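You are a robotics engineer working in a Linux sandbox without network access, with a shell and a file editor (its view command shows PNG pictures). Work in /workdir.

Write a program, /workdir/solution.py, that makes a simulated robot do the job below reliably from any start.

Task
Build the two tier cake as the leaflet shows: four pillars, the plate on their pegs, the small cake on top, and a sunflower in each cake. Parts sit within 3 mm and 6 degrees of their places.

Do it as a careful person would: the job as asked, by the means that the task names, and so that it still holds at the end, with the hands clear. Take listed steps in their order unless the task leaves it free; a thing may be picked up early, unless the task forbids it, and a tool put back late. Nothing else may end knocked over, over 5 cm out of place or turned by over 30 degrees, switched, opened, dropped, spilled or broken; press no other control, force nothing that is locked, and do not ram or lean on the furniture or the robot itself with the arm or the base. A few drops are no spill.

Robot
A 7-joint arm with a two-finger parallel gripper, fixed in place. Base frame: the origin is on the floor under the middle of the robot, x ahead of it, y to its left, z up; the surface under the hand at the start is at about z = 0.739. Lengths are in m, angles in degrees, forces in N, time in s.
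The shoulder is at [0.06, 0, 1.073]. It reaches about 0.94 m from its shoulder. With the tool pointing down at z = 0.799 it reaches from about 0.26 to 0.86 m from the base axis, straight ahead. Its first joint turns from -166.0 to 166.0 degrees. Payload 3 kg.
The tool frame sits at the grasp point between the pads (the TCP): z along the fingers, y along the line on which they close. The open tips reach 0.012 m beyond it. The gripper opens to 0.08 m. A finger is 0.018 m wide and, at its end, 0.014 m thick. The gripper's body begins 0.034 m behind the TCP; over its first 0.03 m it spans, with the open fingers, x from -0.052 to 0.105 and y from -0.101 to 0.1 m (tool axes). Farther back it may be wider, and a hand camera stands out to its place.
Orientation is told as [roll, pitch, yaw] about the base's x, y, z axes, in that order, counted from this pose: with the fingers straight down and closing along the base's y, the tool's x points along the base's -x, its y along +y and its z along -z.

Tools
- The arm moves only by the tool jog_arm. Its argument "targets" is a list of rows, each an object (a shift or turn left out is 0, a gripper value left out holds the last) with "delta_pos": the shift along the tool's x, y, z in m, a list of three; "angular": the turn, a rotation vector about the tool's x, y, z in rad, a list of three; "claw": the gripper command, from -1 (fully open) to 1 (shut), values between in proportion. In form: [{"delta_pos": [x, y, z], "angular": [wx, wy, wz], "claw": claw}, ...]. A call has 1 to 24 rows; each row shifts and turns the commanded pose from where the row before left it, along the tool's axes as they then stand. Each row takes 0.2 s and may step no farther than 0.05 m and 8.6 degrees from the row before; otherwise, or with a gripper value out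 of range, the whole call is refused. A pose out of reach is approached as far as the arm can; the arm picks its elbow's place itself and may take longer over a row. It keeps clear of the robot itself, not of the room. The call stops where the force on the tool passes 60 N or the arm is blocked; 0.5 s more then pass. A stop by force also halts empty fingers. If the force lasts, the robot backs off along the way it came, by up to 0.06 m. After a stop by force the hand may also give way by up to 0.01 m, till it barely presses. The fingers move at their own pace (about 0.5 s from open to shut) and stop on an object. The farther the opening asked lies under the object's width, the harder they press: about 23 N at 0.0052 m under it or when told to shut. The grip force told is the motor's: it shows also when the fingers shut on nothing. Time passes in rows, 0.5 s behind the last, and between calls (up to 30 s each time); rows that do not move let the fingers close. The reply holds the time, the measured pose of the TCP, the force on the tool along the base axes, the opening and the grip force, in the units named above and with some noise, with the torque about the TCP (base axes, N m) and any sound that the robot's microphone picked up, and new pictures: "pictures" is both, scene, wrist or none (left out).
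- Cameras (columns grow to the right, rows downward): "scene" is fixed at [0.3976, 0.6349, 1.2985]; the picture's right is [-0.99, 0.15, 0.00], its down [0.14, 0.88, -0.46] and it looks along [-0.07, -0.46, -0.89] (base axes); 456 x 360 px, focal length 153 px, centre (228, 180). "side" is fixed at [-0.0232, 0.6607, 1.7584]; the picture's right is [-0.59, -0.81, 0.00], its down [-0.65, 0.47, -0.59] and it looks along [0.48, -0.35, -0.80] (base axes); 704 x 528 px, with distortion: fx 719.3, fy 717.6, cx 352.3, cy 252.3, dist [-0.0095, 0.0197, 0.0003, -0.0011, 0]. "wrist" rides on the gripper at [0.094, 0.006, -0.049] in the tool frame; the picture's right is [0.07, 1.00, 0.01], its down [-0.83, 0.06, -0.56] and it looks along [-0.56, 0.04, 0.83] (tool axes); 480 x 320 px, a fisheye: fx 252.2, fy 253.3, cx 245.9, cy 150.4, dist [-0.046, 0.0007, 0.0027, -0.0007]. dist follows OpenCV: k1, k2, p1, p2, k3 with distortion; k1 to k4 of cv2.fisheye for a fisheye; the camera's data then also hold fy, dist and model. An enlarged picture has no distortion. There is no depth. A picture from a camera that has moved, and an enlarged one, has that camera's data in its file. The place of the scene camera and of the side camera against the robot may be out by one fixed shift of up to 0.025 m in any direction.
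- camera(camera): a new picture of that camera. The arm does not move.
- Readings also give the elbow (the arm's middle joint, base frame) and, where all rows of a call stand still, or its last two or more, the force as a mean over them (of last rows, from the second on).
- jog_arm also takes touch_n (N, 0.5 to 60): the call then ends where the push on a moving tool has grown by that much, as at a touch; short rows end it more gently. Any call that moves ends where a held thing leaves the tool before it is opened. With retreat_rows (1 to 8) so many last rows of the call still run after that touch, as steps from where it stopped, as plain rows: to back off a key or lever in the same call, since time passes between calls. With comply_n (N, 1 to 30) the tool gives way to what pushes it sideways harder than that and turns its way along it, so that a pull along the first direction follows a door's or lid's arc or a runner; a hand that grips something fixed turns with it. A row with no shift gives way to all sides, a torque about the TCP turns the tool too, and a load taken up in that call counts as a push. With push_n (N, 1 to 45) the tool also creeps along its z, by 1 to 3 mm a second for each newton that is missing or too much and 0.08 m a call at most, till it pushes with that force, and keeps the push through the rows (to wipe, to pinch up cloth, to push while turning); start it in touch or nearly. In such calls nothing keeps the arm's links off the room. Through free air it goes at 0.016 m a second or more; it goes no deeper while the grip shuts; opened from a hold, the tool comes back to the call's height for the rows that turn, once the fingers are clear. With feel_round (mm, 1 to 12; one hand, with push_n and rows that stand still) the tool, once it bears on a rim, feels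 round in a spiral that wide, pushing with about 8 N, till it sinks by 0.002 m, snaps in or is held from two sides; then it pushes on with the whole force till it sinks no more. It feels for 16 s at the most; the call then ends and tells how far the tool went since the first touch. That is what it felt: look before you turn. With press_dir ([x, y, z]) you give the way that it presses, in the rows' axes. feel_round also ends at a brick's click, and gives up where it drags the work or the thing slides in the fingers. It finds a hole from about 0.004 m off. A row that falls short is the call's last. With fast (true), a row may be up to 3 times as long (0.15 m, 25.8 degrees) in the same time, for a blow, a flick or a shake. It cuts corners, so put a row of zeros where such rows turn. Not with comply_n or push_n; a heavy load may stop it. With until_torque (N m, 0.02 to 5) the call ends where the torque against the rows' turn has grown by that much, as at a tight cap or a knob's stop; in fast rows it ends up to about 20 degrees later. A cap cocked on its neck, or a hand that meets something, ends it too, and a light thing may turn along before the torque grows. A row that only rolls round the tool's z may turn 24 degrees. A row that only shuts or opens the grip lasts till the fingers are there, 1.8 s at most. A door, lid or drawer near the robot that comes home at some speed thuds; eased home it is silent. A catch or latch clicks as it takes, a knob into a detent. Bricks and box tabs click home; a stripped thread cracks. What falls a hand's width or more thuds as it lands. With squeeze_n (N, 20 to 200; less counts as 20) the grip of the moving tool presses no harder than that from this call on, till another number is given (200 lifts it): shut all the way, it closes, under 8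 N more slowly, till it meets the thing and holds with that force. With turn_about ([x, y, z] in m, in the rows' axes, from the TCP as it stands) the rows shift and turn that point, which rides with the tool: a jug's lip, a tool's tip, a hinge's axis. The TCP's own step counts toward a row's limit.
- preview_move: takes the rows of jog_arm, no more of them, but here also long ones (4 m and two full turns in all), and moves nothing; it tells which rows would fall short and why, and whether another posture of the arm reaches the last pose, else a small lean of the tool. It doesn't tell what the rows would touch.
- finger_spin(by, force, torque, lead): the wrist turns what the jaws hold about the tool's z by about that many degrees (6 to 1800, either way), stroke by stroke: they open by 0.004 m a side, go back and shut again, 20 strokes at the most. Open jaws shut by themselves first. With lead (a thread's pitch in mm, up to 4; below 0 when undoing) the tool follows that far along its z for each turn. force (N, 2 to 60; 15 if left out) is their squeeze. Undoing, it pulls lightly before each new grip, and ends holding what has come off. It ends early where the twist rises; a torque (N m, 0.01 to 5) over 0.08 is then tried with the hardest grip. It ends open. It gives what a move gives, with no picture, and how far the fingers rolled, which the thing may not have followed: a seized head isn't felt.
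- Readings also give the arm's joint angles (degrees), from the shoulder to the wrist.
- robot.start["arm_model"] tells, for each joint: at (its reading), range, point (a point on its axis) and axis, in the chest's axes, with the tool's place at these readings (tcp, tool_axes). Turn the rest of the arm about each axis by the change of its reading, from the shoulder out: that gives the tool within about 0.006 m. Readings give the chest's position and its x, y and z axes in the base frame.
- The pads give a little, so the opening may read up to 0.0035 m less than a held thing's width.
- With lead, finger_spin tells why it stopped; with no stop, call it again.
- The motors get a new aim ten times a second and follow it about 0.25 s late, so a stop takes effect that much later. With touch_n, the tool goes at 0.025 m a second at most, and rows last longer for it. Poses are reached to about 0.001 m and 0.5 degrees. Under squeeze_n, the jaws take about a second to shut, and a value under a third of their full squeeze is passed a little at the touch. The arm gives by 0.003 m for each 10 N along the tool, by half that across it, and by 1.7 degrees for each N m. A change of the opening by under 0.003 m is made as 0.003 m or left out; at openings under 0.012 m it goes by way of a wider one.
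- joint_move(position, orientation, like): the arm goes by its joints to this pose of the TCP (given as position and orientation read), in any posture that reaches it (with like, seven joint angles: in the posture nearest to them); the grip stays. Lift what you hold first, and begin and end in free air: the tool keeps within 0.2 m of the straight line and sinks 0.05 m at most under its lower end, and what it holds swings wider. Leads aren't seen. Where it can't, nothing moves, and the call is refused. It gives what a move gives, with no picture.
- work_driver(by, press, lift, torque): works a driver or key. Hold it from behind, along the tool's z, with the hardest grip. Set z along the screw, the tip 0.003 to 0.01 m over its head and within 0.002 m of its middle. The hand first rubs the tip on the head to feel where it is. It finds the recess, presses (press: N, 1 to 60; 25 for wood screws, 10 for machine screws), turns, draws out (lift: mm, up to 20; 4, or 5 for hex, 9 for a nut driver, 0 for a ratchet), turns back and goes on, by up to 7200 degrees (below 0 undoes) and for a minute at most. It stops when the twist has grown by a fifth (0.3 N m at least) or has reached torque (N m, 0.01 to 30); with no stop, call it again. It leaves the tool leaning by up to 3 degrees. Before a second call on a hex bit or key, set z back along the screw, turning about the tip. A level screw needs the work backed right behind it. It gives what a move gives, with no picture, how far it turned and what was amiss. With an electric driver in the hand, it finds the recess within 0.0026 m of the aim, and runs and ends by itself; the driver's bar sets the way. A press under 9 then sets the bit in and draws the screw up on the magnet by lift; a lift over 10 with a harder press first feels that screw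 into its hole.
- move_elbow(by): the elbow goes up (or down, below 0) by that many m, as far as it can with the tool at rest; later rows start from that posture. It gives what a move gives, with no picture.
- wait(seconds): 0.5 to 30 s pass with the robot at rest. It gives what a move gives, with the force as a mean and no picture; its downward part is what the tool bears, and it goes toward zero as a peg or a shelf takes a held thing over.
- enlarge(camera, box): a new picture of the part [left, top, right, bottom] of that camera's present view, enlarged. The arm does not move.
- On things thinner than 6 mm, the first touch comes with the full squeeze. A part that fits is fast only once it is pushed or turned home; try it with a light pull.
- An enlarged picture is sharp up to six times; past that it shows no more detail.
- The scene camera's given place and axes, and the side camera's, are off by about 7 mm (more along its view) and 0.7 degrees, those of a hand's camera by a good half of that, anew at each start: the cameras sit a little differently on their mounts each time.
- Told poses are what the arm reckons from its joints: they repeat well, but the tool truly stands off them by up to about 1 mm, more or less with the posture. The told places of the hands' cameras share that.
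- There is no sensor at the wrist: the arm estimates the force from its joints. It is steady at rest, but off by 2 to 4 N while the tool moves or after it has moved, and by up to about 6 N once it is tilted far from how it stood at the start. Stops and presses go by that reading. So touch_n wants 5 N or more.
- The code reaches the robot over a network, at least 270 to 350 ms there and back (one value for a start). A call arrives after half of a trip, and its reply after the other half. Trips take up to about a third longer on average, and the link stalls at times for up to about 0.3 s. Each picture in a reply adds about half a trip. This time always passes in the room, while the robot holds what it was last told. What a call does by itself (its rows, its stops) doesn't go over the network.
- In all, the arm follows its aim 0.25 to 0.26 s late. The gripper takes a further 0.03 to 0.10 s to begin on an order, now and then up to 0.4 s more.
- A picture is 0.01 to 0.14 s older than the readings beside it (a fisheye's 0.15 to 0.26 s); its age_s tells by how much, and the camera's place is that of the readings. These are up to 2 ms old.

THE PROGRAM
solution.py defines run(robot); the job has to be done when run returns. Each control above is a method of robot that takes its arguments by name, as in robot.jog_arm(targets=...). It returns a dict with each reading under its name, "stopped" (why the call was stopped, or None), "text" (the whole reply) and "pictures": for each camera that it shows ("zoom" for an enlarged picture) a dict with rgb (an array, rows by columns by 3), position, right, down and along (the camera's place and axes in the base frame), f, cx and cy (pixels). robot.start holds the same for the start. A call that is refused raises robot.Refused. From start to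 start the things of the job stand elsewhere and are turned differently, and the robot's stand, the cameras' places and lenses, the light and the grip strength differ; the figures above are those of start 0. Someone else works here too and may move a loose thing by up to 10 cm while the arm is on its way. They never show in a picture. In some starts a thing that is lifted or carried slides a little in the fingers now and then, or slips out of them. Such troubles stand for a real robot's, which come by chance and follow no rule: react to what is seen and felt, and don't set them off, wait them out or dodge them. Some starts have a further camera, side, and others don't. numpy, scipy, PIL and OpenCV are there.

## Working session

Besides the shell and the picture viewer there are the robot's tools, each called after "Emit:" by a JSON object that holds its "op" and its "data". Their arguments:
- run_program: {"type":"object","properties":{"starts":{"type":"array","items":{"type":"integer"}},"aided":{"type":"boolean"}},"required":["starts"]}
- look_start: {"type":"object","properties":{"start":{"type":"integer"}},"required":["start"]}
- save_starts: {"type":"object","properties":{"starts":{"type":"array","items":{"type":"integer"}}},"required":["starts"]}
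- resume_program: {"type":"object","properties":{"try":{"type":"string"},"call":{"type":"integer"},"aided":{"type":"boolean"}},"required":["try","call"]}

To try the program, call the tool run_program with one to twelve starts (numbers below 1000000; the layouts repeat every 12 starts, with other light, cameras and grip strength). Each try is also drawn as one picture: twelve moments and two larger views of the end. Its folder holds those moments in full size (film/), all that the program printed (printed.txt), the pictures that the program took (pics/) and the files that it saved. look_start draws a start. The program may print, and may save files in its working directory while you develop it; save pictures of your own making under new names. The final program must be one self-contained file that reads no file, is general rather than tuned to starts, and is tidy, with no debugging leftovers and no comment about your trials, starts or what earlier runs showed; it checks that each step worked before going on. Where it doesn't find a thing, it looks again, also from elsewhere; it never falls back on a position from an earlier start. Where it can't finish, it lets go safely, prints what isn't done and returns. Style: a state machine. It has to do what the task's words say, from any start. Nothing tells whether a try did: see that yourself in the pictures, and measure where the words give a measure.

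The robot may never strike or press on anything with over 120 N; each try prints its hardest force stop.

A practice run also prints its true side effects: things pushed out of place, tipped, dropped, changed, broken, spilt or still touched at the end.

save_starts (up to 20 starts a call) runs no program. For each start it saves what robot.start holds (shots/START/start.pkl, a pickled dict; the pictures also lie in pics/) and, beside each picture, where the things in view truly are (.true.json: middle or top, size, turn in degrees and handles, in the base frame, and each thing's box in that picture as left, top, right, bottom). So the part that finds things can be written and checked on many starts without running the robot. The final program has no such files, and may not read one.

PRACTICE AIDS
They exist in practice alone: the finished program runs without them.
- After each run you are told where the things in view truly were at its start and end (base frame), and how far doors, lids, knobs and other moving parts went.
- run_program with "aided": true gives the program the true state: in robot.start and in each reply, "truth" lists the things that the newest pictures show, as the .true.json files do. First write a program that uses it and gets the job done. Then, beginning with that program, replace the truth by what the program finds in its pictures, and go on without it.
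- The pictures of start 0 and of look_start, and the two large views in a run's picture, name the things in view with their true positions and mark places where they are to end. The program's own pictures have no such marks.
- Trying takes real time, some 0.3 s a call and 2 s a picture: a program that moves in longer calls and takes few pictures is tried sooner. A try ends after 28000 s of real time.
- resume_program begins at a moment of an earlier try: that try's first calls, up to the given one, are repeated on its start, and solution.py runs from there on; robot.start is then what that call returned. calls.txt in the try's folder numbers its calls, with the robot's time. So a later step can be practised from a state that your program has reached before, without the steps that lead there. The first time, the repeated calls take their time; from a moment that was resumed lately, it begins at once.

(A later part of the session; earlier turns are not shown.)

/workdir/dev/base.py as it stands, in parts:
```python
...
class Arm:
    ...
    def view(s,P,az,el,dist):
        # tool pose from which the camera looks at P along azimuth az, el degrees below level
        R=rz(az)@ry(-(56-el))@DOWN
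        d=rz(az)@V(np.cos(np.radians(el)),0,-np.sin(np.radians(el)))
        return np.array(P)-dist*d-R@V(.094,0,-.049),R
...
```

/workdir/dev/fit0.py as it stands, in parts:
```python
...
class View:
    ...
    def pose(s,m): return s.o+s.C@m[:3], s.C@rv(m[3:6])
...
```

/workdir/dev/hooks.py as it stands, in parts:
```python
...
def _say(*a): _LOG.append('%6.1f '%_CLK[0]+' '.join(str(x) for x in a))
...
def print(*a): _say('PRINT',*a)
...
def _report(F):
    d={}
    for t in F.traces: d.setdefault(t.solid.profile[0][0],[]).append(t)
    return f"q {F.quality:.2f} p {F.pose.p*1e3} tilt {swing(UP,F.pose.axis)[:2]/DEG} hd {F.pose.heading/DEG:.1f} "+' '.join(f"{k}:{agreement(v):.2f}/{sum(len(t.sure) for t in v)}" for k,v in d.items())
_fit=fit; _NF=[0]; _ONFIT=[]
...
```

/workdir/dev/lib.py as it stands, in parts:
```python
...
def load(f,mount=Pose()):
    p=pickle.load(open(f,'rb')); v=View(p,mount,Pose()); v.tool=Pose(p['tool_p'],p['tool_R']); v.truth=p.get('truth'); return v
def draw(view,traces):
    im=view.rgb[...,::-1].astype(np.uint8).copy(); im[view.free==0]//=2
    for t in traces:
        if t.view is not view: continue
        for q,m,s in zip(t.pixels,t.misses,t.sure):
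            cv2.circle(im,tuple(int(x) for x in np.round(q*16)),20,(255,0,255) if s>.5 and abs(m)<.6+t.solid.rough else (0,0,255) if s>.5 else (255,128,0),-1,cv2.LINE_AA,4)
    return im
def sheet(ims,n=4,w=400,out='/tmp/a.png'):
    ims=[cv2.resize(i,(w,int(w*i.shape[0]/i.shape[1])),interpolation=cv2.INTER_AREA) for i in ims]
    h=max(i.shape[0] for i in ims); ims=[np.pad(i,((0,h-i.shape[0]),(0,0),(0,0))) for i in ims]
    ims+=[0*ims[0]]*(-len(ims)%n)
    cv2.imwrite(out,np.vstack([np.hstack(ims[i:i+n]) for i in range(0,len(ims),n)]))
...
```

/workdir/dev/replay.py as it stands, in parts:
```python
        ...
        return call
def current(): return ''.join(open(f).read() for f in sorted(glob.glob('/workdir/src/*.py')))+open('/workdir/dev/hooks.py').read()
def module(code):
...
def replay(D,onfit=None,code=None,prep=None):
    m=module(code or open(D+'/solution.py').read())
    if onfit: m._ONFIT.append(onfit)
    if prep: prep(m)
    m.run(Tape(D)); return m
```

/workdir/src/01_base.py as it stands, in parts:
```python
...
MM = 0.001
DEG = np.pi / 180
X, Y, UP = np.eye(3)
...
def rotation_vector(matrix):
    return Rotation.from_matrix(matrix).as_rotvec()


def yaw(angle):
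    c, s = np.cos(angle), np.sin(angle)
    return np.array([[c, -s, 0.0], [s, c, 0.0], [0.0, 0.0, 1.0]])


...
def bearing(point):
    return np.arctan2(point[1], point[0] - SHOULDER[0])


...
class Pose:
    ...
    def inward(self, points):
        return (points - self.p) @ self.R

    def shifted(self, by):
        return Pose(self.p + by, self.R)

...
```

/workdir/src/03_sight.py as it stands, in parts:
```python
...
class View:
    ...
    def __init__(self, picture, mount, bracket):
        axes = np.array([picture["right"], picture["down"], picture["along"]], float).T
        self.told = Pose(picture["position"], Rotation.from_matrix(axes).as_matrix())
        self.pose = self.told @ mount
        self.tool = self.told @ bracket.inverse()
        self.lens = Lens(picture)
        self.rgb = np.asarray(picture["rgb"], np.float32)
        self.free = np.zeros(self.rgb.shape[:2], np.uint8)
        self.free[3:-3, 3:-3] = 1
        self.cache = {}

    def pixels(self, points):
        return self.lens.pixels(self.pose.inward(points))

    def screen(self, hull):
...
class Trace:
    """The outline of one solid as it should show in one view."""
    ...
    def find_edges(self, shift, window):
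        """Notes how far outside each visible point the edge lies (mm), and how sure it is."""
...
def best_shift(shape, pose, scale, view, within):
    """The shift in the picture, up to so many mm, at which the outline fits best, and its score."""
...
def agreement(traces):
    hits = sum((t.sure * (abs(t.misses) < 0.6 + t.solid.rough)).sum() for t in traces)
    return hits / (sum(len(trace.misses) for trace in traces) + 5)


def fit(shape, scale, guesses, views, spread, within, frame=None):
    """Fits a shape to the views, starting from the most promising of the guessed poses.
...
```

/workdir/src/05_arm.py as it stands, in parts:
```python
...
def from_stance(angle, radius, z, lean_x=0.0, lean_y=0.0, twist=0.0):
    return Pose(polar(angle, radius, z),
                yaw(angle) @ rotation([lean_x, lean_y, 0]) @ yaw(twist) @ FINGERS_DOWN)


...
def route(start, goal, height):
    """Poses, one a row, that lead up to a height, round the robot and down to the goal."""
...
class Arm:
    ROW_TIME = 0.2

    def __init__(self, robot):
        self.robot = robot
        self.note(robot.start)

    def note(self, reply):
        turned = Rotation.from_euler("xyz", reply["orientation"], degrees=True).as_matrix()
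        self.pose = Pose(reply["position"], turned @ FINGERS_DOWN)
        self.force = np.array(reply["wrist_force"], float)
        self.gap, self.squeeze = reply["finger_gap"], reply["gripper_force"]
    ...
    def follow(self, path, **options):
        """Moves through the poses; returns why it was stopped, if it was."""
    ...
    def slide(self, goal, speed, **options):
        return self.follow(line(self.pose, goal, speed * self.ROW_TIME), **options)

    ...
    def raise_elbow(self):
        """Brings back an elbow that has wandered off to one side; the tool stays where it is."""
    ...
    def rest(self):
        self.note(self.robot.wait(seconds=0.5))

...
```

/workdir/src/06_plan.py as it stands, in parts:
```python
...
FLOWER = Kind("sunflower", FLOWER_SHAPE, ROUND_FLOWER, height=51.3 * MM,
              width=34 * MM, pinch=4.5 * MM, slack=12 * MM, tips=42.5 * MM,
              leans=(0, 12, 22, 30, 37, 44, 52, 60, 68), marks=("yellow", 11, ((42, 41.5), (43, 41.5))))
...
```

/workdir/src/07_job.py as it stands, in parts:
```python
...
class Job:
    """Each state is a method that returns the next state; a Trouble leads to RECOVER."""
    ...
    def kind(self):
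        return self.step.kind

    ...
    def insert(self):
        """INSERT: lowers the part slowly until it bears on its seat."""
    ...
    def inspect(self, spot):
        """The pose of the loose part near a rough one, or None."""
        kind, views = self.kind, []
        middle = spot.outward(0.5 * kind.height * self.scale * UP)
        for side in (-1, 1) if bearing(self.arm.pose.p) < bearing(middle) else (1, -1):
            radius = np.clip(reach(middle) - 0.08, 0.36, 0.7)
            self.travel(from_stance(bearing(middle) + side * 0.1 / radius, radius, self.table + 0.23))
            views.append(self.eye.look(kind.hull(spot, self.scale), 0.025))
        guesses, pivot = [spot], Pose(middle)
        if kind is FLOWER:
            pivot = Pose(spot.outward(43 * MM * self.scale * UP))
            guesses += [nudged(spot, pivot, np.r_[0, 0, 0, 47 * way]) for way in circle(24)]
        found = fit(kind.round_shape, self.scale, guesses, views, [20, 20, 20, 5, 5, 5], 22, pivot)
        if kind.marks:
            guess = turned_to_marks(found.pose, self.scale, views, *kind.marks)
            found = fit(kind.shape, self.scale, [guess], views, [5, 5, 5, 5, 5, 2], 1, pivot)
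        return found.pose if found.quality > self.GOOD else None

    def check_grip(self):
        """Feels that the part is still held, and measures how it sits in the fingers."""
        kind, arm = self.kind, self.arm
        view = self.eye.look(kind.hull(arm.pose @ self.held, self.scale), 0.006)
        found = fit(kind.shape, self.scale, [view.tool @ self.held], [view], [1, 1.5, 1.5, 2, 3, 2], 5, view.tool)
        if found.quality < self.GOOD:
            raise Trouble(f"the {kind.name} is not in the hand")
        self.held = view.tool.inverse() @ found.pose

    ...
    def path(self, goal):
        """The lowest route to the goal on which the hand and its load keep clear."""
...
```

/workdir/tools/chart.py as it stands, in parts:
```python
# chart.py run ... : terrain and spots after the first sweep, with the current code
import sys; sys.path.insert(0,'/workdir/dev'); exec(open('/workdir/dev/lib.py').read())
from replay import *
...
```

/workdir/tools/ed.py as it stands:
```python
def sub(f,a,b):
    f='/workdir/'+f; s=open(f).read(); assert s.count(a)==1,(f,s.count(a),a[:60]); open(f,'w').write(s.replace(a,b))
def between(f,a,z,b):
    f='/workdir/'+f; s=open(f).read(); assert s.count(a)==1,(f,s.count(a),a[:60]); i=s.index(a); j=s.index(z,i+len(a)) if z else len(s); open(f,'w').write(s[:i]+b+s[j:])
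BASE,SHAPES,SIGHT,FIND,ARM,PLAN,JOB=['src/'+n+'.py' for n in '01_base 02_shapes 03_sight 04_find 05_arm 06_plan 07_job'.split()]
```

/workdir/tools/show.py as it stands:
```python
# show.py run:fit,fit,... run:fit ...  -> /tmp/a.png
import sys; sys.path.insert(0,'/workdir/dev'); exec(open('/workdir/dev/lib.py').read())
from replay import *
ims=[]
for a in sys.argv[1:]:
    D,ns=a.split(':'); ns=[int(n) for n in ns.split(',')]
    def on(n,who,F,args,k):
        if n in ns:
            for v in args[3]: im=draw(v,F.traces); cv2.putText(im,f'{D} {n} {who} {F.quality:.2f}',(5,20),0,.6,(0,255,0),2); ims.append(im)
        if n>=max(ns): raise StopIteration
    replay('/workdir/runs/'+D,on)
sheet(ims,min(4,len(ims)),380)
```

```bash
cd /workdir && for s in 2 5; do sed -n '/CAL/,$p' runs/018_start$s/log.txt | grep -v ' wait ' | cut -c1-210; echo; done
```

```text
  66.4   CAL [326.92 396.57 833.5 ] 67.99585559905401 S 1.0246 table 0.7359 [-1.37  0.44 -1.08] [0.32 0.27 0.6 ]
  66.4 STATE sweep sunflower in the large cake call 38
  71.6  #39 jog_ 17  [0.415, 0.1365, 1.1148] [0.1, -0.1, 21.2] F [-0.7, -1.4, -2.3] gap 0.0801 0.0  
  71.6     true round riser [0.475, -0.015, 0.75] yaw -50.0 tilt 0 [0.736, 0.764]
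  77.1  #42 jog_ 14  [0.0537, 0.3812, 1.1173] [0.1, -0.2, 90.9] F [-0.7, -1.4, -1.1] gap 0.0801 0.0  
  78.6  #43 join 0 {'position': [0.0537, 0.3812, 1.1173], 'orientation': [0.10000000000000014, -0.2000000000000003, 90.89999999999999], 'like': [90.9468272627432, -34.5, 0.0, 142.3, 13.6, 70.4, -12.1]} [0.0531,
  79.9 STATE find sunflower in the large cake call 45
  83.3  #46 jog_ 10  [0.0796, 0.6188, 0.9654] [-0.1, 0.1, 88.3] F [-0.2, -1.1, -1.9] gap 0.0801 0.0  
  87.6  #49 jog_ 8  [-0.1183, 0.5928, 0.9664] [0.1, 0.1, 106.7] F [-0.3, -2.0, -1.2] gap 0.0801 0.1  
  89.0   fit3 inspect q 0.99 p [-33.66 696.47 736.41] tilt [-0.03  0.09] hd 0.0 17.1:0.97/169 40.7:0.98/250 moved [-2.66  3.47 -1.31]
  89.0   fit4 inspect q 0.99 p [-33.82 696.68 735.84] tilt [-0.25  0.15] hd 1.5 17.1:0.97/170 40.25:0.98/264 38.85:0.98/264 moved [-0.16  0.21 -0.57]
  89.0 STATE pick sunflower in the large cake call 51
  94.4  #53 jog_ 3 {'squeeze_n': 20} [-0.1185, 0.5928, 0.9663] [0.2, 0.0, 106.6] F [-0.4, -2.1, -1.5] gap 0.0481 0.1  
  96.7  #54 jog_ 7  [-0.0336, 0.697, 0.8622] [-0.1, 0.2, 91.6] F [-1.6, -1.7, -2.4] gap 0.0481 0.1  
  98.0   fit5 pick q 0.98 p [-33.55 696.83 736.02] tilt [-0.25  0.18] hd 1.5 17.1:0.91/85 40.25:0.96/132 38.85:0.96/132 moved [0.27 0.16 0.18]
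 102.3  #57 jog_ 15 {'touch_n': 9} [-0.0336, 0.6975, 0.7914] [0.6, 0.2, 91.7] F [-2.8, -1.3, -0.3] gap 0.0481 0.0  
 103.6  #58 jog_ 2  [-0.0336, 0.6975, 0.7915] [0.6, 0.2, 91.7] F [-2.8, -1.5, -0.3] gap 0.0481 0.1  
 104.9  #59 jog_ 2  [-0.0336, 0.6975, 0.7915] [0.6, 0.2, 91.7] F [-2.8, -1.5, -0.2] gap 0.0481 0.1  
 106.1  #60 jog_ 2  [-0.0328, 0.6968, 0.7915] [0.6, 0.2, 91.7] F [-3.1, -1.9, -0.1] gap 0.0481 0.1  
 107.4  #61 jog_ 2  [-0.0342, 0.6965, 0.7914] [0.6, 0.2, 91.7] F [-3.5, -1.9, -0.8] gap 0.0481 0.0  
 110.0  #62 jog_ 3 {'squeeze_n': 20} [-0.0341, 0.6965, 0.7914] [0.6, 0.2, 91.6] F [-3.5, -1.9, -0.7] gap 0.0302 3.4 stopped in row 3: the held thing left the tool; the commanded pose is now the measured one ['s
 111.3   fit6 check_grip q 0.57 p [-33.29 704.78 731.89] tilt [ 3.39 -0.67] hd 1.8 17.1:0.57/49 40.25:0.54/98 38.85:0.55/91 moved [ 0.25  8.49 -4.22]
 111.3   held [-9.01 -1.68 59.53] axis [3.71 1.31] tcp in part [-0.32 -5.02 58.57]
 114.4  #65 jog_ 9  [-0.0344, 0.6962, 0.8419] [0.6, 0.2, 91.7] F [-1.7, -1.4, -1.7] gap 0.0302 3.6  
 114.4     true sunflower pick [-0.035, 0.696, 0.813] yaw 100.0 tilt 1 [0.786, 0.84]
 114.4 STATE carry sunflower in the large cake call 65
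 115.8   fit7 check_grip q 0.67 p [-33.8  706.4  781.59] tilt [ 3.96 -0.33] hd 1.7 17.1:0.56/50 40.25:0.64/98 38.85:0.71/92 moved [-0.1   1.49 -0.53]
 115.8   held [-10.51  -1.63  60.05] axis [4.27 0.98] tcp in part [-0.59 -5.86 59.23]
 121.4  #69 jog_ 19  [0.3227, 0.3927, 0.9344] [1.0, 4.4, 53.0] F [-1.7, -1.2, -1.3] gap 0.0302 3.7  
 121.4     true sunflower pick [0.321, 0.391, 0.905] yaw 61.0 tilt 4 [0.875, 0.935]
 122.7   fit8 check_cake q 0.93 p [327.1  396.82 833.52] tilt [-0.    0.04] hd 68.0 11.6:0.86/32 10.1:0.79/71 5:0.96/108 moved [0.18 0.25 0.02]
 124.8   fit9 check_grip q 0.66 p [326.19 396.81 873.32] tilt [-0.85  0.1 ] hd -36.7 17.1:0.53/50 40.25:0.62/99 38.85:0.70/91 moved [-0.26 -0.47 -0.16]
 124.8   held [-9.99 -1.7  60.25] axis [3.71 1.35] tcp in part [-0.29 -5.92 59.33]
 124.8 STATE insert sunflower in the large cake call 73
 127.2  #74 jog_ 5  [0.3229, 0.3922, 0.8999] [1.4, 3.7, 52.7] F [-2.1, -1.0, -1.2] gap 0.0302 3.6  
 127.2     true sunflower pick [0.321, 0.39, 0.871] yaw 61.0 tilt 3 [0.841, 0.9]
 128.5   fit10 check_grip q 0.66 p [326.37 396.05 839.48] tilt [-0.36 -0.18] hd -37.4 17.1:0.53/50 40.25:0.66/98 38.85:0.67/91 moved [-0.1  -0.56  0.26]
 128.5   held [-9.47 -1.95 60.01] axis [3.56 1.63] tcp in part [-0.22 -5.59 59.06]
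 130.4  #77 jog_ 3  [0.3238, 0.3915, 0.896] [1.8, 3.6, 53.3] F [-2.4, -0.9, -0.8] gap 0.0302 2.9  
 130.4     true sunflower pick [0.322, 0.39, 0.867] yaw 61.0 tilt 3 [0.837, 0.896]
 131.6  #78 jog_ 2  [0.3229, 0.392, 0.8965] [1.8, 3.6, 53.3] F [-2.5, -1.0, -0.5] gap 0.0302 4.0  
 132.9  #79 jog_ 2  [0.3239, 0.3912, 0.8951] [1.8, 3.6, 53.3] F [-2.4, -0.5, -0.7] gap 0.0302 3.5  
 134.1  #80 jog_ 2  [0.3236, 0.3927, 0.8963] [1.8, 3.6, 53.3] F [-2.0, -0.3, -0.6] gap 0.0302 3.1  
 135.4  #81 jog_ 2  [0.3232, 0.3923, 0.8962] [1.8, 3.6, 53.3] F [-2.6, -0.4, -0.6] gap 0.0302 3.6  
 140.9  #82 jog_ 24 {'touch_n': 7} [0.3231, 0.3929, 0.872] [1.9, 3.9, 53.2] F [-2.7, -3.5, 2.3] gap 0.0304 5.8  
 140.9     true sunflower pick [0.319, 0.388, 0.845] yaw 63.0 tilt 15 [0.806, 0.883]
 143.5  #83 jog_ 15 {'touch_n': 7} [0.3228, 0.393, 0.8664] [1.9, 3.9, 53.2] F [-0.4, -1.8, -0.3] gap 0.0304 5.7 stopped in row 8: the force on the tool changed by as much as was asked; the commanded pos ["stopp
 143.5     true large lemon ring cake [0.327, 0.397, 0.784] yaw -67.0 tilt 0 [0.735, 0.834]
 143.5     true sunflower pick [0.318, 0.388, 0.839] yaw 64.0 tilt 17 [0.799, 0.879]
 143.5 PRINT insert: the sunflower stops 6 mm short
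 143.5 PRINT not done: sunflower in the large cake, pillar 1, pillar 2, pillar 4, pillar 3, plate on the pillars, small cake on the plate, sunflower in the small cake

  64.9   CAL [560.35 161.12 832.73] 53.03957986465131 S 0.9917 table 0.7382 [5.54 0.31 1.47] [ 0.17  0.44 -0.03]
  64.9 STATE sweep sunflower in the large cake call 38
  70.4  #39 jog_ 17  [0.4218, -0.1121, 1.1168] [0.1, 0.1, -17.5] F [-1.5, 0.0, -0.2] gap 0.0799 0.2  
  76.0  #42 jog_ 14  [0.2894, 0.3027, 1.12] [0.0, -0.2, 52.7] F [-0.1, -0.2, 1.6] gap 0.0799 0.1  
  77.4 STATE find sunflower in the large cake call 44
  81.0  #45 jog_ 11  [0.5197, 0.4994, 0.9669] [0.3, 0.2, 47.6] F [0.0, 0.4, 0.0] gap 0.0799 0.0  
  85.5  #48 jog_ 8  [0.3551, 0.6121, 0.9681] [-0.4, 0.2, 64.1] F [-0.2, 0.9, 0.5] gap 0.0799 0.0  
  86.9  #49 join 0 {'position': [0.3551, 0.6121, 0.9681], 'orientation': [-0.4000000000000069, 0.200000000000013, 64.09999999999998], 'like': [64.26078353416563, 30.9, 0.0, 93.4, -14.9, 59.1, 9.0]} [0.3553, 0.6
  88.3   fit3 inspect q 0.98 p [483.34 630.65 738.84] tilt [ 0.37 -0.24] hd 0.0 17.1:0.96/169 40.7:0.98/250 moved [-3.66  3.65 -0.72]
  88.3   fit4 inspect q 0.99 p [483.1  630.4  738.77] tilt [-0.02  0.08] hd 0.9 17.1:0.96/169 40.25:0.98/264 38.85:0.98/264 moved [-0.24 -0.25 -0.07]
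  88.3 STATE pick sunflower in the large cake call 51
  92.8  #53 jog_ 3 {'squeeze_n': 20} [0.3553, 0.612, 0.968] [-0.3, 0.2, 64.1] F [-0.8, 0.2, 0.2] gap 0.0461 0.1  
  95.1  #54 jog_ 7  [0.483, 0.6305, 0.8627] [-0.1, -0.1, 60.9] F [-1.5, 0.9, 0.8] gap 0.0461 0.1  
  96.4   fit5 pick q 0.99 p [483.73 629.82 738.72] tilt [-0.02  0.09] hd 0.8 17.1:0.94/85 40.25:0.96/132 38.85:0.96/132 moved [ 0.62 -0.58 -0.05]
 100.9  #57 jog_ 15 {'touch_n': 9} [0.4842, 0.6297, 0.7932] [0.0, 0.3, 60.9] F [-0.5, 0.3, 0.5] gap 0.0461 0.1  
 102.2  #58 jog_ 2  [0.4841, 0.6297, 0.7931] [0.0, 0.4, 60.9] F [-0.3, 0.3, 0.6] gap 0.0461 0.0  
 104.1  #59 jog_ 3 {'squeeze_n': 20} [0.4841, 0.6298, 0.793] [0.0, 0.3, 60.9] F [0.5, -0.6, 0.8] gap 0.0299 4.8  
 105.5   fit6 check_grip q 0.67 p [486.93 636.04 734.79] tilt [ 3.22 -0.29] hd 0.3 17.1:0.72/52 40.25:0.66/88 38.85:0.60/100 moved [ 3.49  6.37 -3.84]
 105.5   held [-7.41  0.38 58.08] axis [ 3.32 -1.28] tcp in part [-2.8  -3.09 58.89]
 108.7  #62 jog_ 9  [0.484, 0.6297, 0.843] [0.0, 0.3, 60.9] F [-1.0, 0.8, -0.4] gap 0.0295 3.7  
 108.7     true sunflower pick [0.484, 0.63, 0.814] yaw -163.0 tilt 1 [0.787, 0.84]
 108.7 STATE carry sunflower in the large cake call 62
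 110.1   fit7 check_grip q 0.74 p [487.19 637.12 783.93] tilt [ 3.45 -0.13] hd 0.6 17.1:0.68/51 40.25:0.78/88 38.85:0.67/99 moved [ 0.22  1.1  -0.55]
 110.1   held [-8.49  0.72 58.62] axis [ 3.44 -1.54] tcp in part [-3.22 -3.91 59.51]
 114.4  #66 jog_ 18  [0.5751, 0.3117, 0.9305] [-0.6, 2.0, 36.2] F [-0.1, 1.5, -0.7] gap 0.0284 0.1 stopped in row 12: the held thing left the tool; the commanded pose is now the measured on ['stopped in row 12:
 114.4     true sunflower pick [0.65, 0.321, 0.757] yaw 25.0 tilt 46 [0.699, 0.816]
 114.4 PRINT carry: the arm was stopped: stopped in row 12: the held thing left the tool; the commanded pose is now the measured one
 114.4 PRINT not done: sunflower in the large cake, pillar 1, pillar 2, pillar 4, pillar 3, plate on the pillars, small cake on the plate, sunflower in the small cake
```

```bash
cd /workdir && python tools/show.py 018_start2:5,6 018_start5:5,6 && python - <<'E'
import pickle
t=pickle.load(open('/workdir/runs/018_start2/tape.pkl','rb'))
for i in (1,56,64): print(t[i][0],t[i][1],t[i][2]['pictures'])
print(t[62][2]['text'])
E
```

```text
camera {'camera': 'wrist'} {'wrist': {'position': array([-0.0438,  0.5253,  1.12  ]), 'right': array([ 0.028 ,  0.9975, -0.0637]), 'down': array([0.8718, 0.0069, 0.4898]), 'along': array([ 0.4891, -0.0692, -0.8695]), 'f': 271.0, 'cx': 229.0, 'cy': 156.0, 'fy': 272.2, 'dist': array([-0.0145, -0.0094,  0.003 , -0.0006]), 'model': 'fisheye', 'age_s': 0.182}}
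enlarge {'camera': 'wrist', 'box': [150, 74, 331, 255]} {'zoom': {'position': array([-0.0355,  0.6088,  0.9082]), 'right': array([-0.9978, -0.004 , -0.067 ]), 'down': array([-0.0362,  0.8724,  0.4876]), 'along': array([ 0.0565,  0.4889, -0.8705]), 'f': 654.3, 'cx': 206.6, 'cy': 215.3, 'age_s': 0.181}}
enlarge {'camera': 'wrist', 'box': [102, 55, 367, 320]} {'zoom': {'position': array([-0.0357,  0.608 ,  0.8377]), 'right': array([-0.9985, -0.0032, -0.0544]), 'down': array([-0.0293,  0.8733,  0.4862]), 'along': array([ 0.046 ,  0.4871, -0.8722]), 'f': 380.7, 'cx': 227.4, 'cy': 173.0, 'age_s': 0.173}}
clock: 110.0
position: [-0.0341, 0.6965, 0.7914]
orientation: [0.6, 0.2, 91.6]
wrist_force: [-3.5, -1.9, -0.7]
mean force: [-3.53, -1.86, -0.75]
moment: [0.32, -0.41, -0.05]
finger_gap: 0.0302
gripper_force: 3.4
joint angles: [89.5, 49.0, 9.6, 87.9, -9.5, 44.0, 11.1]
elbow: [0.0491, 0.292, 1.219]
joints allow a turn about the tool's z of: [130.0, -240.0]
chest position: [-0.0, -0.0, 1.0728]
chest axes: [[1.0, 0.0, 0.0], [0.0, 1.0, 0.0], [0.0, 0.0, 1.0]]
stopped in row 3: the held thing left the tool; the commanded pose is now the measured one
```

View /tmp/a.png

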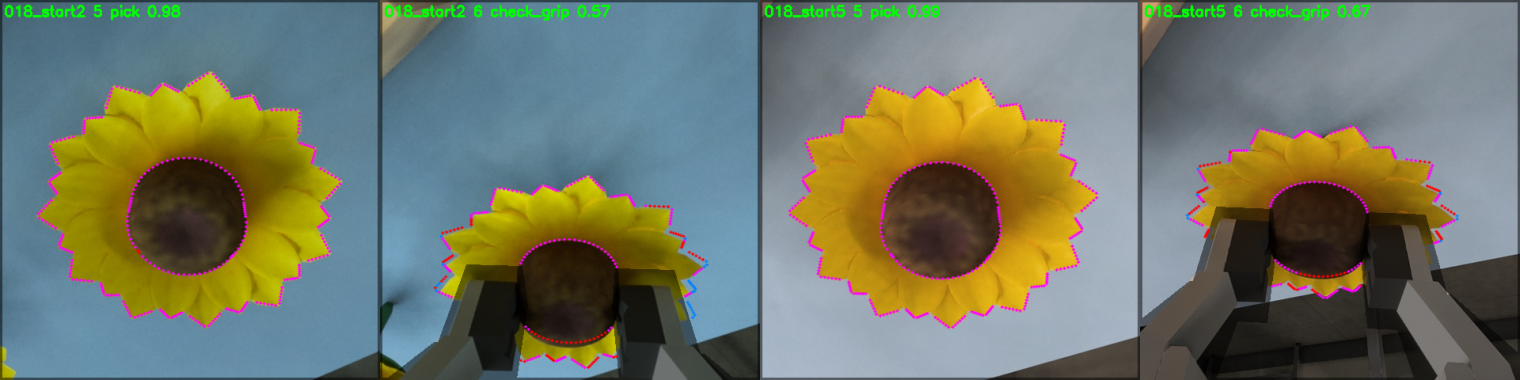

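```bash
cd /workdir && cat > /tmp/v.py <<'E'
import sys; sys.path.insert(0,'/workdir/dev'); exec(open('/workdir/dev/lib.py').read())
from replay import *
ims=[]
for D in ('018_start2','018_start5'):
    def on(n,who,F,args,k):
        if n==6:
            shape,S,g,vs=args[:4]; m=sys.modules['sol']; v=vs[0]; print(v.rgb.shape)
            tr=[m.Trace(s,g[0],S,v).find_edges(np.zeros(2),2.) for s in shape]; ims.append(draw(v,tr)); print(m.agreement(tr), m.best_shift(shape,g[0],S,v,5))
            G=m._fit(shape,S,g,vs,[5,5,5,5,5,5],0.1,v.tool); ims.append(draw(v,G.traces)); print(m._report(G),(G.pose.p-g[0].p)*1e3)
            raise StopIteration
    replay('/workdir/runs/'+D,on)
sheet(ims,4,480)
E
python /tmp/v.py
```

```text
(480, 480, 3)
0.34260976 (array([4.59, 2.3 ]), np.float64(0.301682885192753))
q 0.65 p [-33.26 706.15 730.88] tilt [ 3.5 -0.7] hd 1.9 17.1:0.53/50 40.25:0.61/99 38.85:0.70/91 [ 0.28  9.85 -5.23]
(480, 480, 3)
0.38492063 (array([-2.43,  0.  ]), np.float64(0.31965456503906164))
q 0.73 p [487.37 636.99 734.  ] tilt [ 3.22 -0.25] hd 0.4 17.1:0.63/52 40.25:0.77/88 38.85:0.66/94 [ 3.93  7.32 -4.63]
```

View /tmp/a.png

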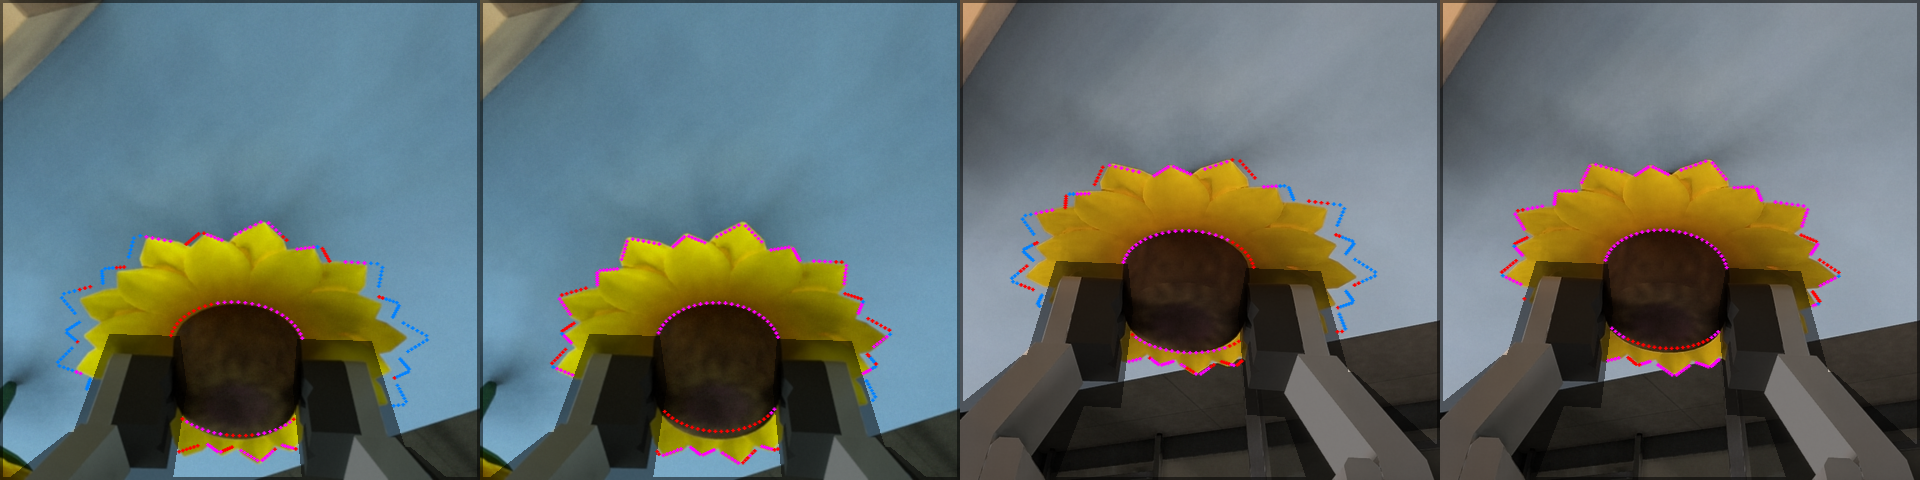

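```bash
cd /workdir && cat > /tmp/v.py <<'E'
import sys; sys.path.insert(0,'/workdir/dev'); exec(open('/workdir/dev/lib.py').read())
from replay import *
ims=[]
for D in ('018_start2','018_start5'):
    def on(n,who,F,args,k):
        if n in (5,6):
            shape,S,g,vs=args[:4]; m=sys.modules['sol']; v=vs[0]; f0=v.lens.focal.copy(); print(D,n,f0,v.lens.centre)
            for kx in (.84,.86,.88,.9,.92,.94,.96,.98,1,1.02):
                v.lens.focal=f0*(kx,1)
                G=m._fit(shape,S,g,vs,[5,5,5,5,5,5],4,v.tool); print(kx,m._report(G),(G.pose.p-g[0].p)*1e3,'mad %.3f'%np.median(abs(np.concatenate([t.misses for t in G.traces]))))
            v.lens.focal=f0
        if n==6: raise StopIteration
    replay('/workdir/runs/'+D,on)
    t=pickle.load(open('/workdir/runs/'+D+'/tape.pkl','rb'))
    for n,k,r in t:
        if n in('enlarge',) or r is t[1][2]:
            p=list(r['pictures'].values())[0]; print(k.get('box'),p['f'],p['cx'],p['cy'],p.get('fy'),p.get('dist'))
    print([r['text'] for n,k,r in t if n=='enlarge'][-1])
E
python /tmp/v.py | cut -c1-200
```

```text
018_start2 5 [654.3 654.3] [206.1 214.8]
0.84 q 0.52 p [-34.34 680.07 753.09] tilt [-10.11  -0.31] hd 1.4 17.1:0.36/84 40.25:0.58/132 38.85:0.53/132 [ -0.52 -16.6   17.25] mad 0.505
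0.86 q 0.55 p [-35.58 681.91 750.92] tilt [-9.02  0.65] hd 3.0 17.1:0.43/86 40.25:0.58/132 38.85:0.57/132 [ -1.77 -14.76  15.08] mad 0.445
0.88 q 0.61 p [-35.29 683.79 748.96] tilt [-7.88  0.66] hd 2.8 17.1:0.48/84 40.25:0.61/132 38.85:0.65/132 [ -1.47 -12.89  13.12] mad 0.392
0.9 q 0.64 p [-34.84 685.91 746.89] tilt [-6.6   0.47] hd 2.4 17.1:0.53/84 40.25:0.62/132 38.85:0.68/132 [ -1.02 -10.76  11.05] mad 0.318
0.92 q 0.75 p [-33.58 688.06 744.77] tilt [-5.31 -0.44] hd 1.0 17.1:0.66/84 40.25:0.70/132 38.85:0.79/132 [ 0.24 -8.61  8.93] mad 0.229
0.94 q 0.79 p [-33.83 690.13 742.71] tilt [-4.01 -0.05] hd 1.5 17.1:0.72/85 40.25:0.78/132 38.85:0.77/132 [-0.01 -6.55  6.87] mad 0.192
0.96 q 0.95 p [-33.71 692.19 740.65] tilt [-2.81 -0.01] hd 1.5 17.1:0.92/84 40.25:0.91/132 38.85:0.93/132 [ 0.11 -4.48  4.81] mad 0.138
0.98 q 0.98 p [-33.62 694.27 738.61] tilt [-1.59  0.06] hd 1.5 17.1:0.91/85 40.25:0.96/132 38.85:0.96/132 [ 0.2  -2.4   2.77] mad 0.080
1 q 0.98 p [-33.55 696.58 736.42] tilt [-0.26  0.18] hd 1.5 17.1:0.91/85 40.25:0.96/132 38.85:0.96/132 [ 0.27 -0.1   0.57] mad 0.047
1.02 q 0.98 p [-33.45 698.87 734.21] tilt [1.02 0.26] hd 1.5 17.1:0.91/84 40.25:0.96/132 38.85:0.96/132 [ 0.37  2.2  -1.64] mad 0.107
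018_start2 6 [380.7 380.7] [226.9 172.5]
0.84 q 0.91 p [-33.52 692.84 738.54] tilt [-1.76 -0.83] hd 1.7 17.1:0.72/55 40.25:0.90/92 38.85:0.95/92 [ 0.03 -3.45  2.43] mad 0.128
0.86 q 0.94 p [-33.52 694.45 737.67] tilt [-1.1  -0.75] hd 1.7 17.1:0.74/53 40.25:0.95/92 38.85:0.95/93 [ 0.02 -1.85  1.56] mad 0.067
0.88 q 0.94 p [-33.5  696.15 736.74] tilt [-0.43 -0.72] hd 1.7 17.1:0.76/53 40.25:0.95/91 38.85:0.95/92 [ 0.05 -0.15  0.63] mad 0.080
0.9 q 0.94 p [-33.41 697.79 735.82] tilt [ 0.21 -0.79] hd 1.7 17.1:0.78/53 40.25:0.94/92 38.85:0.95/92 [ 0.14  1.49 -0.3 ] mad 0.118
0.92 q 0.88 p [-33.31 699.41 734.89] tilt [ 0.85 -0.83] hd 1.6 17.1:0.80/51 40.25:0.82/91 38.85:0.89/92 [ 0.24  3.11 -1.22] mad 0.156
0.94 q 0.77 p [-33.29 701.02 733.95] tilt [ 1.49 -0.82] hd 1.7 17.1:0.58/50 40.25:0.77/94 38.85:0.80/93 [ 0.25  4.72 -2.16] mad 0.191
0.96 q 0.72 p [-33.2  702.7  732.99] tilt [ 2.18 -0.84] hd 1.6 17.1:0.55/50 40.25:0.74/96 38.85:0.72/92 [ 0.35  6.4  -3.13] mad 0.205
0.98 q 0.69 p [-33.26 704.45 731.89] tilt [ 2.82 -0.74] hd 1.8 17.1:0.51/50 40.25:0.68/99 38.85:0.72/92 [ 0.29  8.15 -4.22] mad 0.227
1 q 0.65 p [-33.26 706.15 730.88] tilt [ 3.5 -0.7] hd 1.9 17.1:0.53/50 40.25:0.61/99 38.85:0.70/91 [ 0.28  9.85 -5.23] mad 0.266
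1.02 q 0.64 p [-33.25 707.89 729.87] tilt [ 4.19 -0.64] hd 1.9 17.1:0.51/50 40.25:0.59/98 38.85:0.70/91 [ 0.3  11.59 -6.24] mad 0.297
None 271.0 229.0 156.0 272.2 [-0.01 -0.01  0.   -0.  ]
[132, 0, 358, 226] 466.5 200.3 341.0 None None
[156, 0, 328, 172] 635.6 200.3 439.3 None None
[114, 0, 363, 249] 417.3 217.8 309.7 None None
[110, 0, 337, 227] 466.7 253.4 338.2 None None
[131, 9, 351, 229] 491.1 209.7 328.8 None None
[145, 0, 370, 225] 463.3 169.6 343.8 None None
[112, 0, 374, 262] 391.4 208.2 294.6 None None
[114, 0, 362, 248] 419.4 218.8 310.8 None None
[155, 0, 325, 170] 644.4 206.1 443.7 None None
[282, 113, 401, 232] 838.8 -166.7 176.0 None None
[84, 114, 202, 232] 929.2 572.7 171.0 None None
[150, 74, 331, 255] 654.3 206.6 215.3 None None
[102, 55, 367, 320] 380.7 227.4 173.0 None None
[111, 72, 359, 320] 412.7 225.8 152.4 None None
[132, 53, 351, 272] 517.3 208.6 223.5 None None
[114, 76, 358, 320] 420.9 223.3 147.2 None None
[115, 77, 358, 320] 423.1 222.0 145.8 None None
1.56 times; it has an f, cx and cy of its own
018_start5 5 [692.8 692.8] [196.1 289.5]
0.84 q 0.54 p [473.06 616.03 755.25] tilt [-8.21  5.51] hd 2.9 17.1:0.42/85 40.25:0.59/132 38.85:0.53/132 [-10.04 -14.37  16.48] mad 0.485
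0.86 q 0.57 p [474.36 617.63 753.2 ] tilt [-7.27  4.89] hd 2.6 17.1:0.44/85 40.25:0.63/132 38.85:0.55/132 [ -8.74 -12.77  14.42] mad 0.419
0.88 q 0.63 p [475.72 619.14 751.33] tilt [-6.24  4.22] hd 2.2 17.1:0.48/84 40.25:0.65/132 38.85:0.65/132 [ -7.38 -11.26  12.56] mad 0.360
0.9 q 0.70 p [477.08 620.81 749.27] tilt [-5.24  3.54] hd 1.9 17.1:0.56/84 40.25:0.70/132 38.85:0.74/132 [-6.02 -9.59 10.5 ] mad 0.277
0.92 q 0.73 p [479.25 622.29 747.08] tilt [-4.48  2.09] hd 0.5 17.1:0.68/84 40.25:0.68/132 38.85:0.75/132 [-3.85 -8.11  8.3 ] mad 0.228
0.94 q 0.82 p [480.18 624.19 745.01] tilt [-3.28  1.73] hd 0.8 17.1:0.74/85 40.25:0.80/132 38.85:0.83/132 [-2.92 -6.21  6.24] mad 0.179
0.96 q 0.98 p [481.34 625.98 742.95] tilt [-2.25  1.19] hd 0.8 17.1:0.94/85 40.25:0.96/132 38.85:0.96/132 [-1.76 -4.41  4.17] mad 0.140
0.98 q 0.99 p [482.5  627.84 740.86] tilt [-1.2   0.66] hd 0.8 17.1:0.94/84 40.25:0.96/132 38.85:0.96/132 [-0.6  -2.56  2.08] mad 0.082
1 q 0.99 p [483.77 629.88 738.62] tilt [-0.03  0.08] hd 0.8 17.1:0.94/85 40.25:0.96/132 38.85:0.96/132 [ 0.66 -0.52 -0.15] mad 0.042
1.02 q 0.98 p [485.04 631.89 736.42] tilt [ 1.11 -0.5 ] hd 0.8 17.1:0.93/85 40.25:0.96/132 38.85:0.96/132 [ 1.94  1.49 -2.35] mad 0.096
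018_start5 6 [415.5 415.5] [207.5 132.1]
0.84 q 0.86 p [480.57 624.83 741.31] tilt [-1.88  1.81] hd 0.1 17.1:0.74/57 40.25:0.83/89 38.85:0.88/84 [-2.87 -4.84  2.68] mad 0.174
0.86 q 0.87 p [481.25 626.61 740.39] tilt [-1.06  1.63] hd 0.5 17.1:0.74/56 40.25:0.88/88 38.85:0.86/86 [-2.19 -3.06  1.76] mad 0.150
0.88 q 0.89 p [482.01 628.06 739.51] tilt [-0.44  1.43] hd 0.6 17.1:0.75/55 40.25:0.89/89 38.85:0.88/90 [-1.43 -1.61  0.88] mad 0.082
0.9 q 0.95 p [482.91 629.62 738.6 ] tilt [0.22 1.18] hd 0.6 17.1:0.78/54 40.25:0.95/89 38.85:0.95/91 [-0.54 -0.05 -0.03] mad 0.053
0.92 q 0.95 p [483.81 631.24 737.72] tilt [0.96 0.88] hd 0.6 17.1:0.80/54 40.25:0.95/89 38.85:0.95/92 [ 0.36  1.57 -0.91] mad 0.112
0.94 q 0.94 p [484.66 632.67 736.88] tilt [1.58 0.58] hd 0.6 17.1:0.83/53 40.25:0.95/89 38.85:0.90/92 [ 1.22  3.   -1.75] mad 0.141
0.96 q 0.87 p [485.56 634.06 735.99] tilt [2.14 0.29] hd 0.5 17.1:0.86/52 40.25:0.83/88 38.85:0.83/93 [ 2.12  4.39 -2.64] mad 0.176
0.98 q 0.78 p [486.45 635.48 735.03] tilt [2.67 0.02] hd 0.5 17.1:0.74/52 40.25:0.80/88 38.85:0.71/93 [ 3.01  5.8  -3.6 ] mad 0.181
1 q 0.73 p [487.37 636.99 734.  ] tilt [ 3.22 -0.25] hd 0.4 17.1:0.63/52 40.25:0.77/88 38.85:0.66/94 [ 3.93  7.32 -4.63] mad 0.196
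1.02 q 0.69 p [488.27 638.56 732.89] tilt [ 3.77 -0.47] hd 0.4 17.1:0.54/52 40.25:0.75/88 38.85:0.65/97 [ 4.83  8.89 -5.74] mad 0.184
None 243.3 237.1 165.1 244.3 [-0.01  0.01  0.   -0.  ]
[154, 0, 359, 205] 440.0 187.4 397.2 None None
[179, 0, 334, 155] 586.7 176.4 504.0 None None
[145, 0, 367, 222] 401.0 191.4 369.4 None None
[135, 0, 335, 200] 457.1 245.6 402.7 None None
[148, 3, 351, 206] 450.9 206.0 392.5 None None
[166, 0, 364, 198] 453.5 163.0 411.2 None None
[133, 0, 365, 232] 382.4 210.1 353.6 None None
[136, 0, 362, 226] 394.7 209.6 362.3 None None
[171, 0, 328, 157] 586.0 199.3 499.1 None None
[286, 108, 385, 207] 943.4 -192.3 275.0 None None
[114, 103, 211, 200] 1041.5 592.0 306.4 None None
[173, 73, 327, 227] 692.8 196.6 290.0 None None
[139, 99, 360, 320] 415.5 208.0 132.6 None None
[144, 112, 352, 320] 446.4 210.5 112.6 None None
1.83 times; it has an f, cx and cy of its own
```

View /workdir/runs/018_start5/film.png

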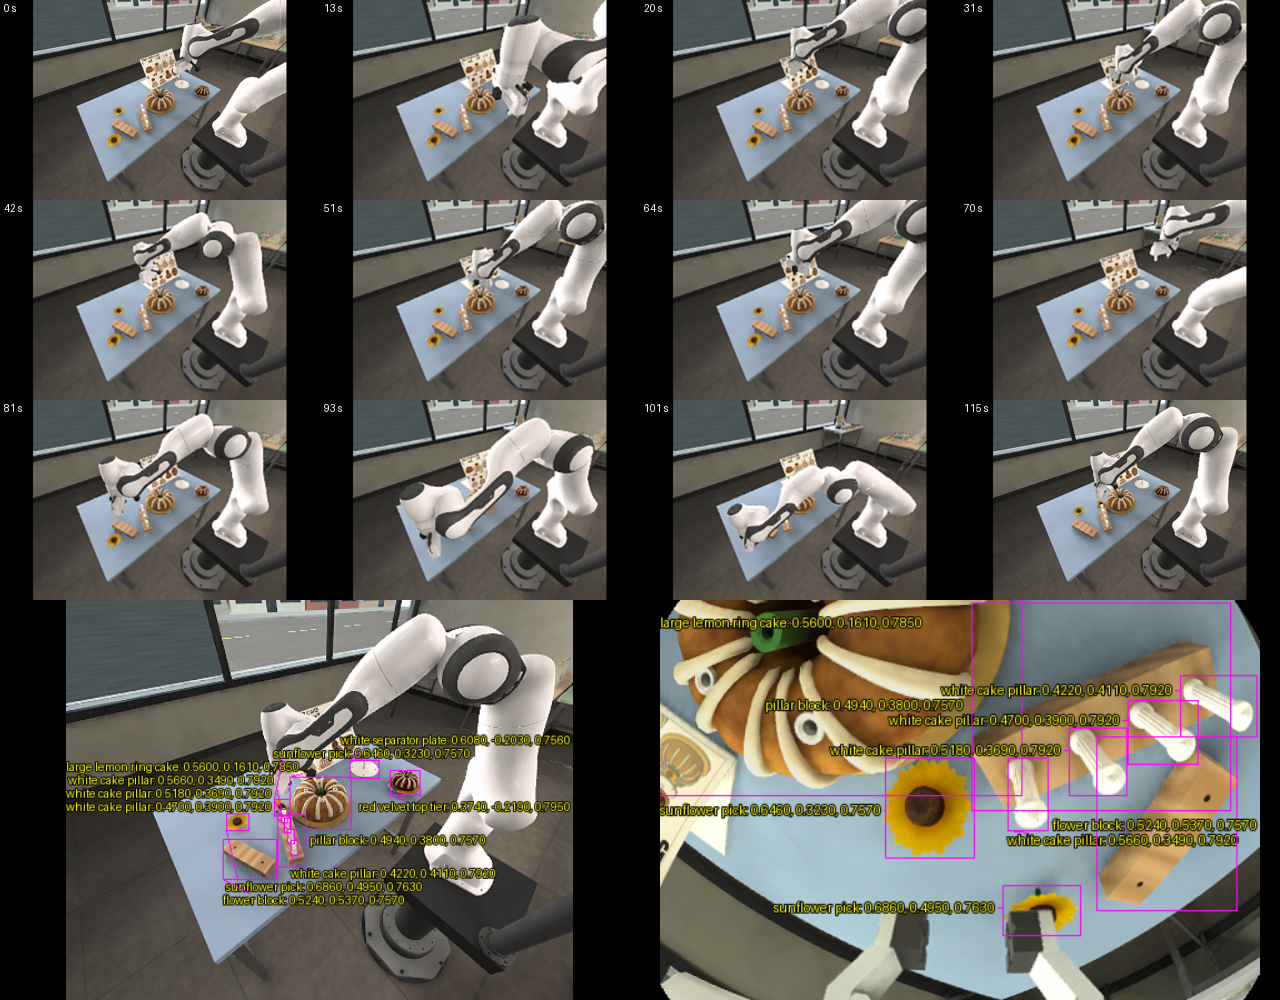

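```bash
cd /workdir && python - <<'E'
import pickle
t=pickle.load(open('/workdir/runs/018_start5/tape.pkl','rb'))
print(t[66][2]['text']); 
for r in t[66][1]['targets']: print([round(x*1000) for x in r['delta_pos']],end=' ')
E
ls runs/018_start5; cat runs/018_start5/printed.txt
```

```text
clock: 114.4
position: [0.5751, 0.3117, 0.9305]
orientation: [-0.6, 2.0, 36.2]
wrist_force: [-0.1, 1.5, -0.7]
moment: [-0.15, 0.23, -0.08]
finger_gap: 0.0284
gripper_force: 0.1
joint angles: [30.8, 19.7, 0.5, 113.4, -1.3, 48.8, -4.0]
elbow: [0.2181, 0.0949, 1.3432]
joints allow a turn about the tool's z of: [130.0, -240.0]
chest position: [0.0, -0.0002, 1.073]
chest axes: [[1.0, -0.0001, 0.0], [0.0001, 1.0, 0.0], [0.0, 0.0, 1.0]]
stopped in row 12: the held thing left the tool; the commanded pose is now the measured one
[0, 0, -15] [0, 0, -30] [7, -12, -30] [15, -24, -15] [22, -35, 0] [22, -34, 0] [22, -33, 1] [22, -32, 1] [22, -31, 1] [22, -30, 1] [22, -29, 1] [22, -29, 1] [22, -28, 1] [22, -27, 2] [22, -26, 2] [14, -17, 1] [7, -8, 1] [0, 0, 0] calls.txt
film
film.png
log.txt
pics
printed.txt
snap.pkl
solution.py
tape.pkl
```

```bash
cd /workdir && cat > /tmp/e.py <<'E'
exec(open('/workdir/tools/ed.py').read())
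sub(SIGHT,'''        self.cache = {}

    def pixels(self, points):
        return self.lens.pixels(self.pose.inward(points))
''','''        self.squash = 0.0   # by what share a soft thing in the hand shows narrower than it is
        self.cache = {}

    def pixels(self, points):
        squashed = points - self.squash * self.tool.inward(points)[..., 1:2] * self.tool.R[:, 1]
        return self.lens.pixels(self.pose.inward(squashed))
''')
sub(JOB,'''        found = fit(kind.shape, self.scale, [view.tool @ self.held]''','''        if kind is FLOWER:
            view.squash = 1 - (arm.gap + arm.PAD_GIVE * arm.squeeze) / (kind.width * self.scale)
        found = fit(kind.shape, self.scale, [view.tool @ self.held]''')
sub(ARM,'''    ROW_TIME = 0.2
''','''    ROW_TIME = 0.2
    PAD_GIVE = 0.13 * MM   # for each newton
''')
E
python /tmp/e.py
cat > dev/d4.py <<'E'
def _survey(j):
    a=j.arm; r=j.robot; rng=np.random.default_rng(1)
    def err(g): a.rest(); o=a.pose; return np.r_[(o.p-g.p)*1e3,rotation_vector(o.R@g.R.T)/DEG]
    for b,rad,tw in ((20,.45,0),(30,.55,40),(10,.62,90),(40,.5,-45)):
        g=from_stance(b*DEG,rad,1.0,0,0,tw*DEG)
        a.follow(route(a.pose,g.shifted(.04*UP),0)); a.raise_elbow(); a.slide(g,.04); _say('Q arrive',err(g)); _say('Q rest  ',err(g))
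        a.follow([a.pose]*3); _say('Q zeros ',err(g))
        for k in range(3):
            g=g.shifted(rng.normal(size=3)*.0007)
            a.follow([g.shifted(yaw(i*2.1)@X*MM*2*(1-i/9)) for i in range(10)]); _say('Q spiral',err(g))
        aim=g
        for k in range(3):
            a.follow([aim.shifted(yaw(bearing(g.p))@np.array([3,3,2])*MM*s) for s in (1,1,.6,.3,0,0)]); e=err(g); _say('Q runup ',e); aim=aim.shifted(-e[:3]*MM)
        for k in range(3):
            g=g.shifted(rng.normal(size=3)*.0007)
            a.follow([g]*6); _say('Q hold  ',err(g))
Job.survey=_survey
E
./mk dev/d4.py
```

```text
(no output)
```

Emit:
{"op": "run_program", "data": {"starts": [2], "aided": true}}

```text
start 2: the program ran to its end; ended at 177 s after 98 calls; force stops 0; side effects: none; picture: runs/019_start2/film.png
truly, at the start (base frame, m): large lemon ring cake middle [0.326, 0.396, 0.785], turned -67.0 degrees; white cake pillar middle [0.163, 0.547, 0.792], turned 34.0 degrees; white cake pillar middle [0.21, 0.573, 0.792], turned -147.0 degrees; white cake pillar middle [0.256, 0.6, 0.792], turned -168.0 degrees; white cake pillar middle [0.303, 0.626, 0.792], turned 162.0 degrees; sunflower pick middle [-0.034, 0.696, 0.762], turned 100.0 degrees; white separator plate middle [0.664, 0.132, 0.755], turned -113.0 degrees; red velvet top tier middle [0.47, 0.007, 0.793], turned -146.0 degrees; sunflower pick middle [0.07, 0.779, 0.762], turned 13.0 degrees; flower block middle [0.095, 0.652, 0.755], turned -52.0 degrees; pillar block middle [0.233, 0.587, 0.755], turned -60.0 degrees
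truly, at the end (base frame, m): large lemon ring cake middle [0.326, 0.396, 0.785], turned -67.0 degrees; white cake pillar middle [0.163, 0.547, 0.792], turned 34.0 degrees; white cake pillar middle [0.21, 0.573, 0.792], turned -147.0 degrees; white cake pillar middle [0.256, 0.6, 0.792], turned -168.0 degrees; white cake pillar middle [0.303, 0.626, 0.792], turned 162.0 degrees; sunflower pick middle [-0.034, 0.696, 0.762], turned 100.0 degrees; white separator plate middle [0.664, 0.132, 0.755], turned -113.0 degrees; red velvet top tier middle [0.47, 0.007, 0.793], turned -146.0 degrees; sunflower pick middle [0.07, 0.779, 0.762], turned 13.0 degrees; leaflet middle [0.716, 0.464, 0.867], turned -51.0 degrees; pillar block middle [0.233, 0.587, 0.755], turned -60.0 degrees; round riser middle [0.475, -0.015, 0.75], turned -50.0 degrees
```

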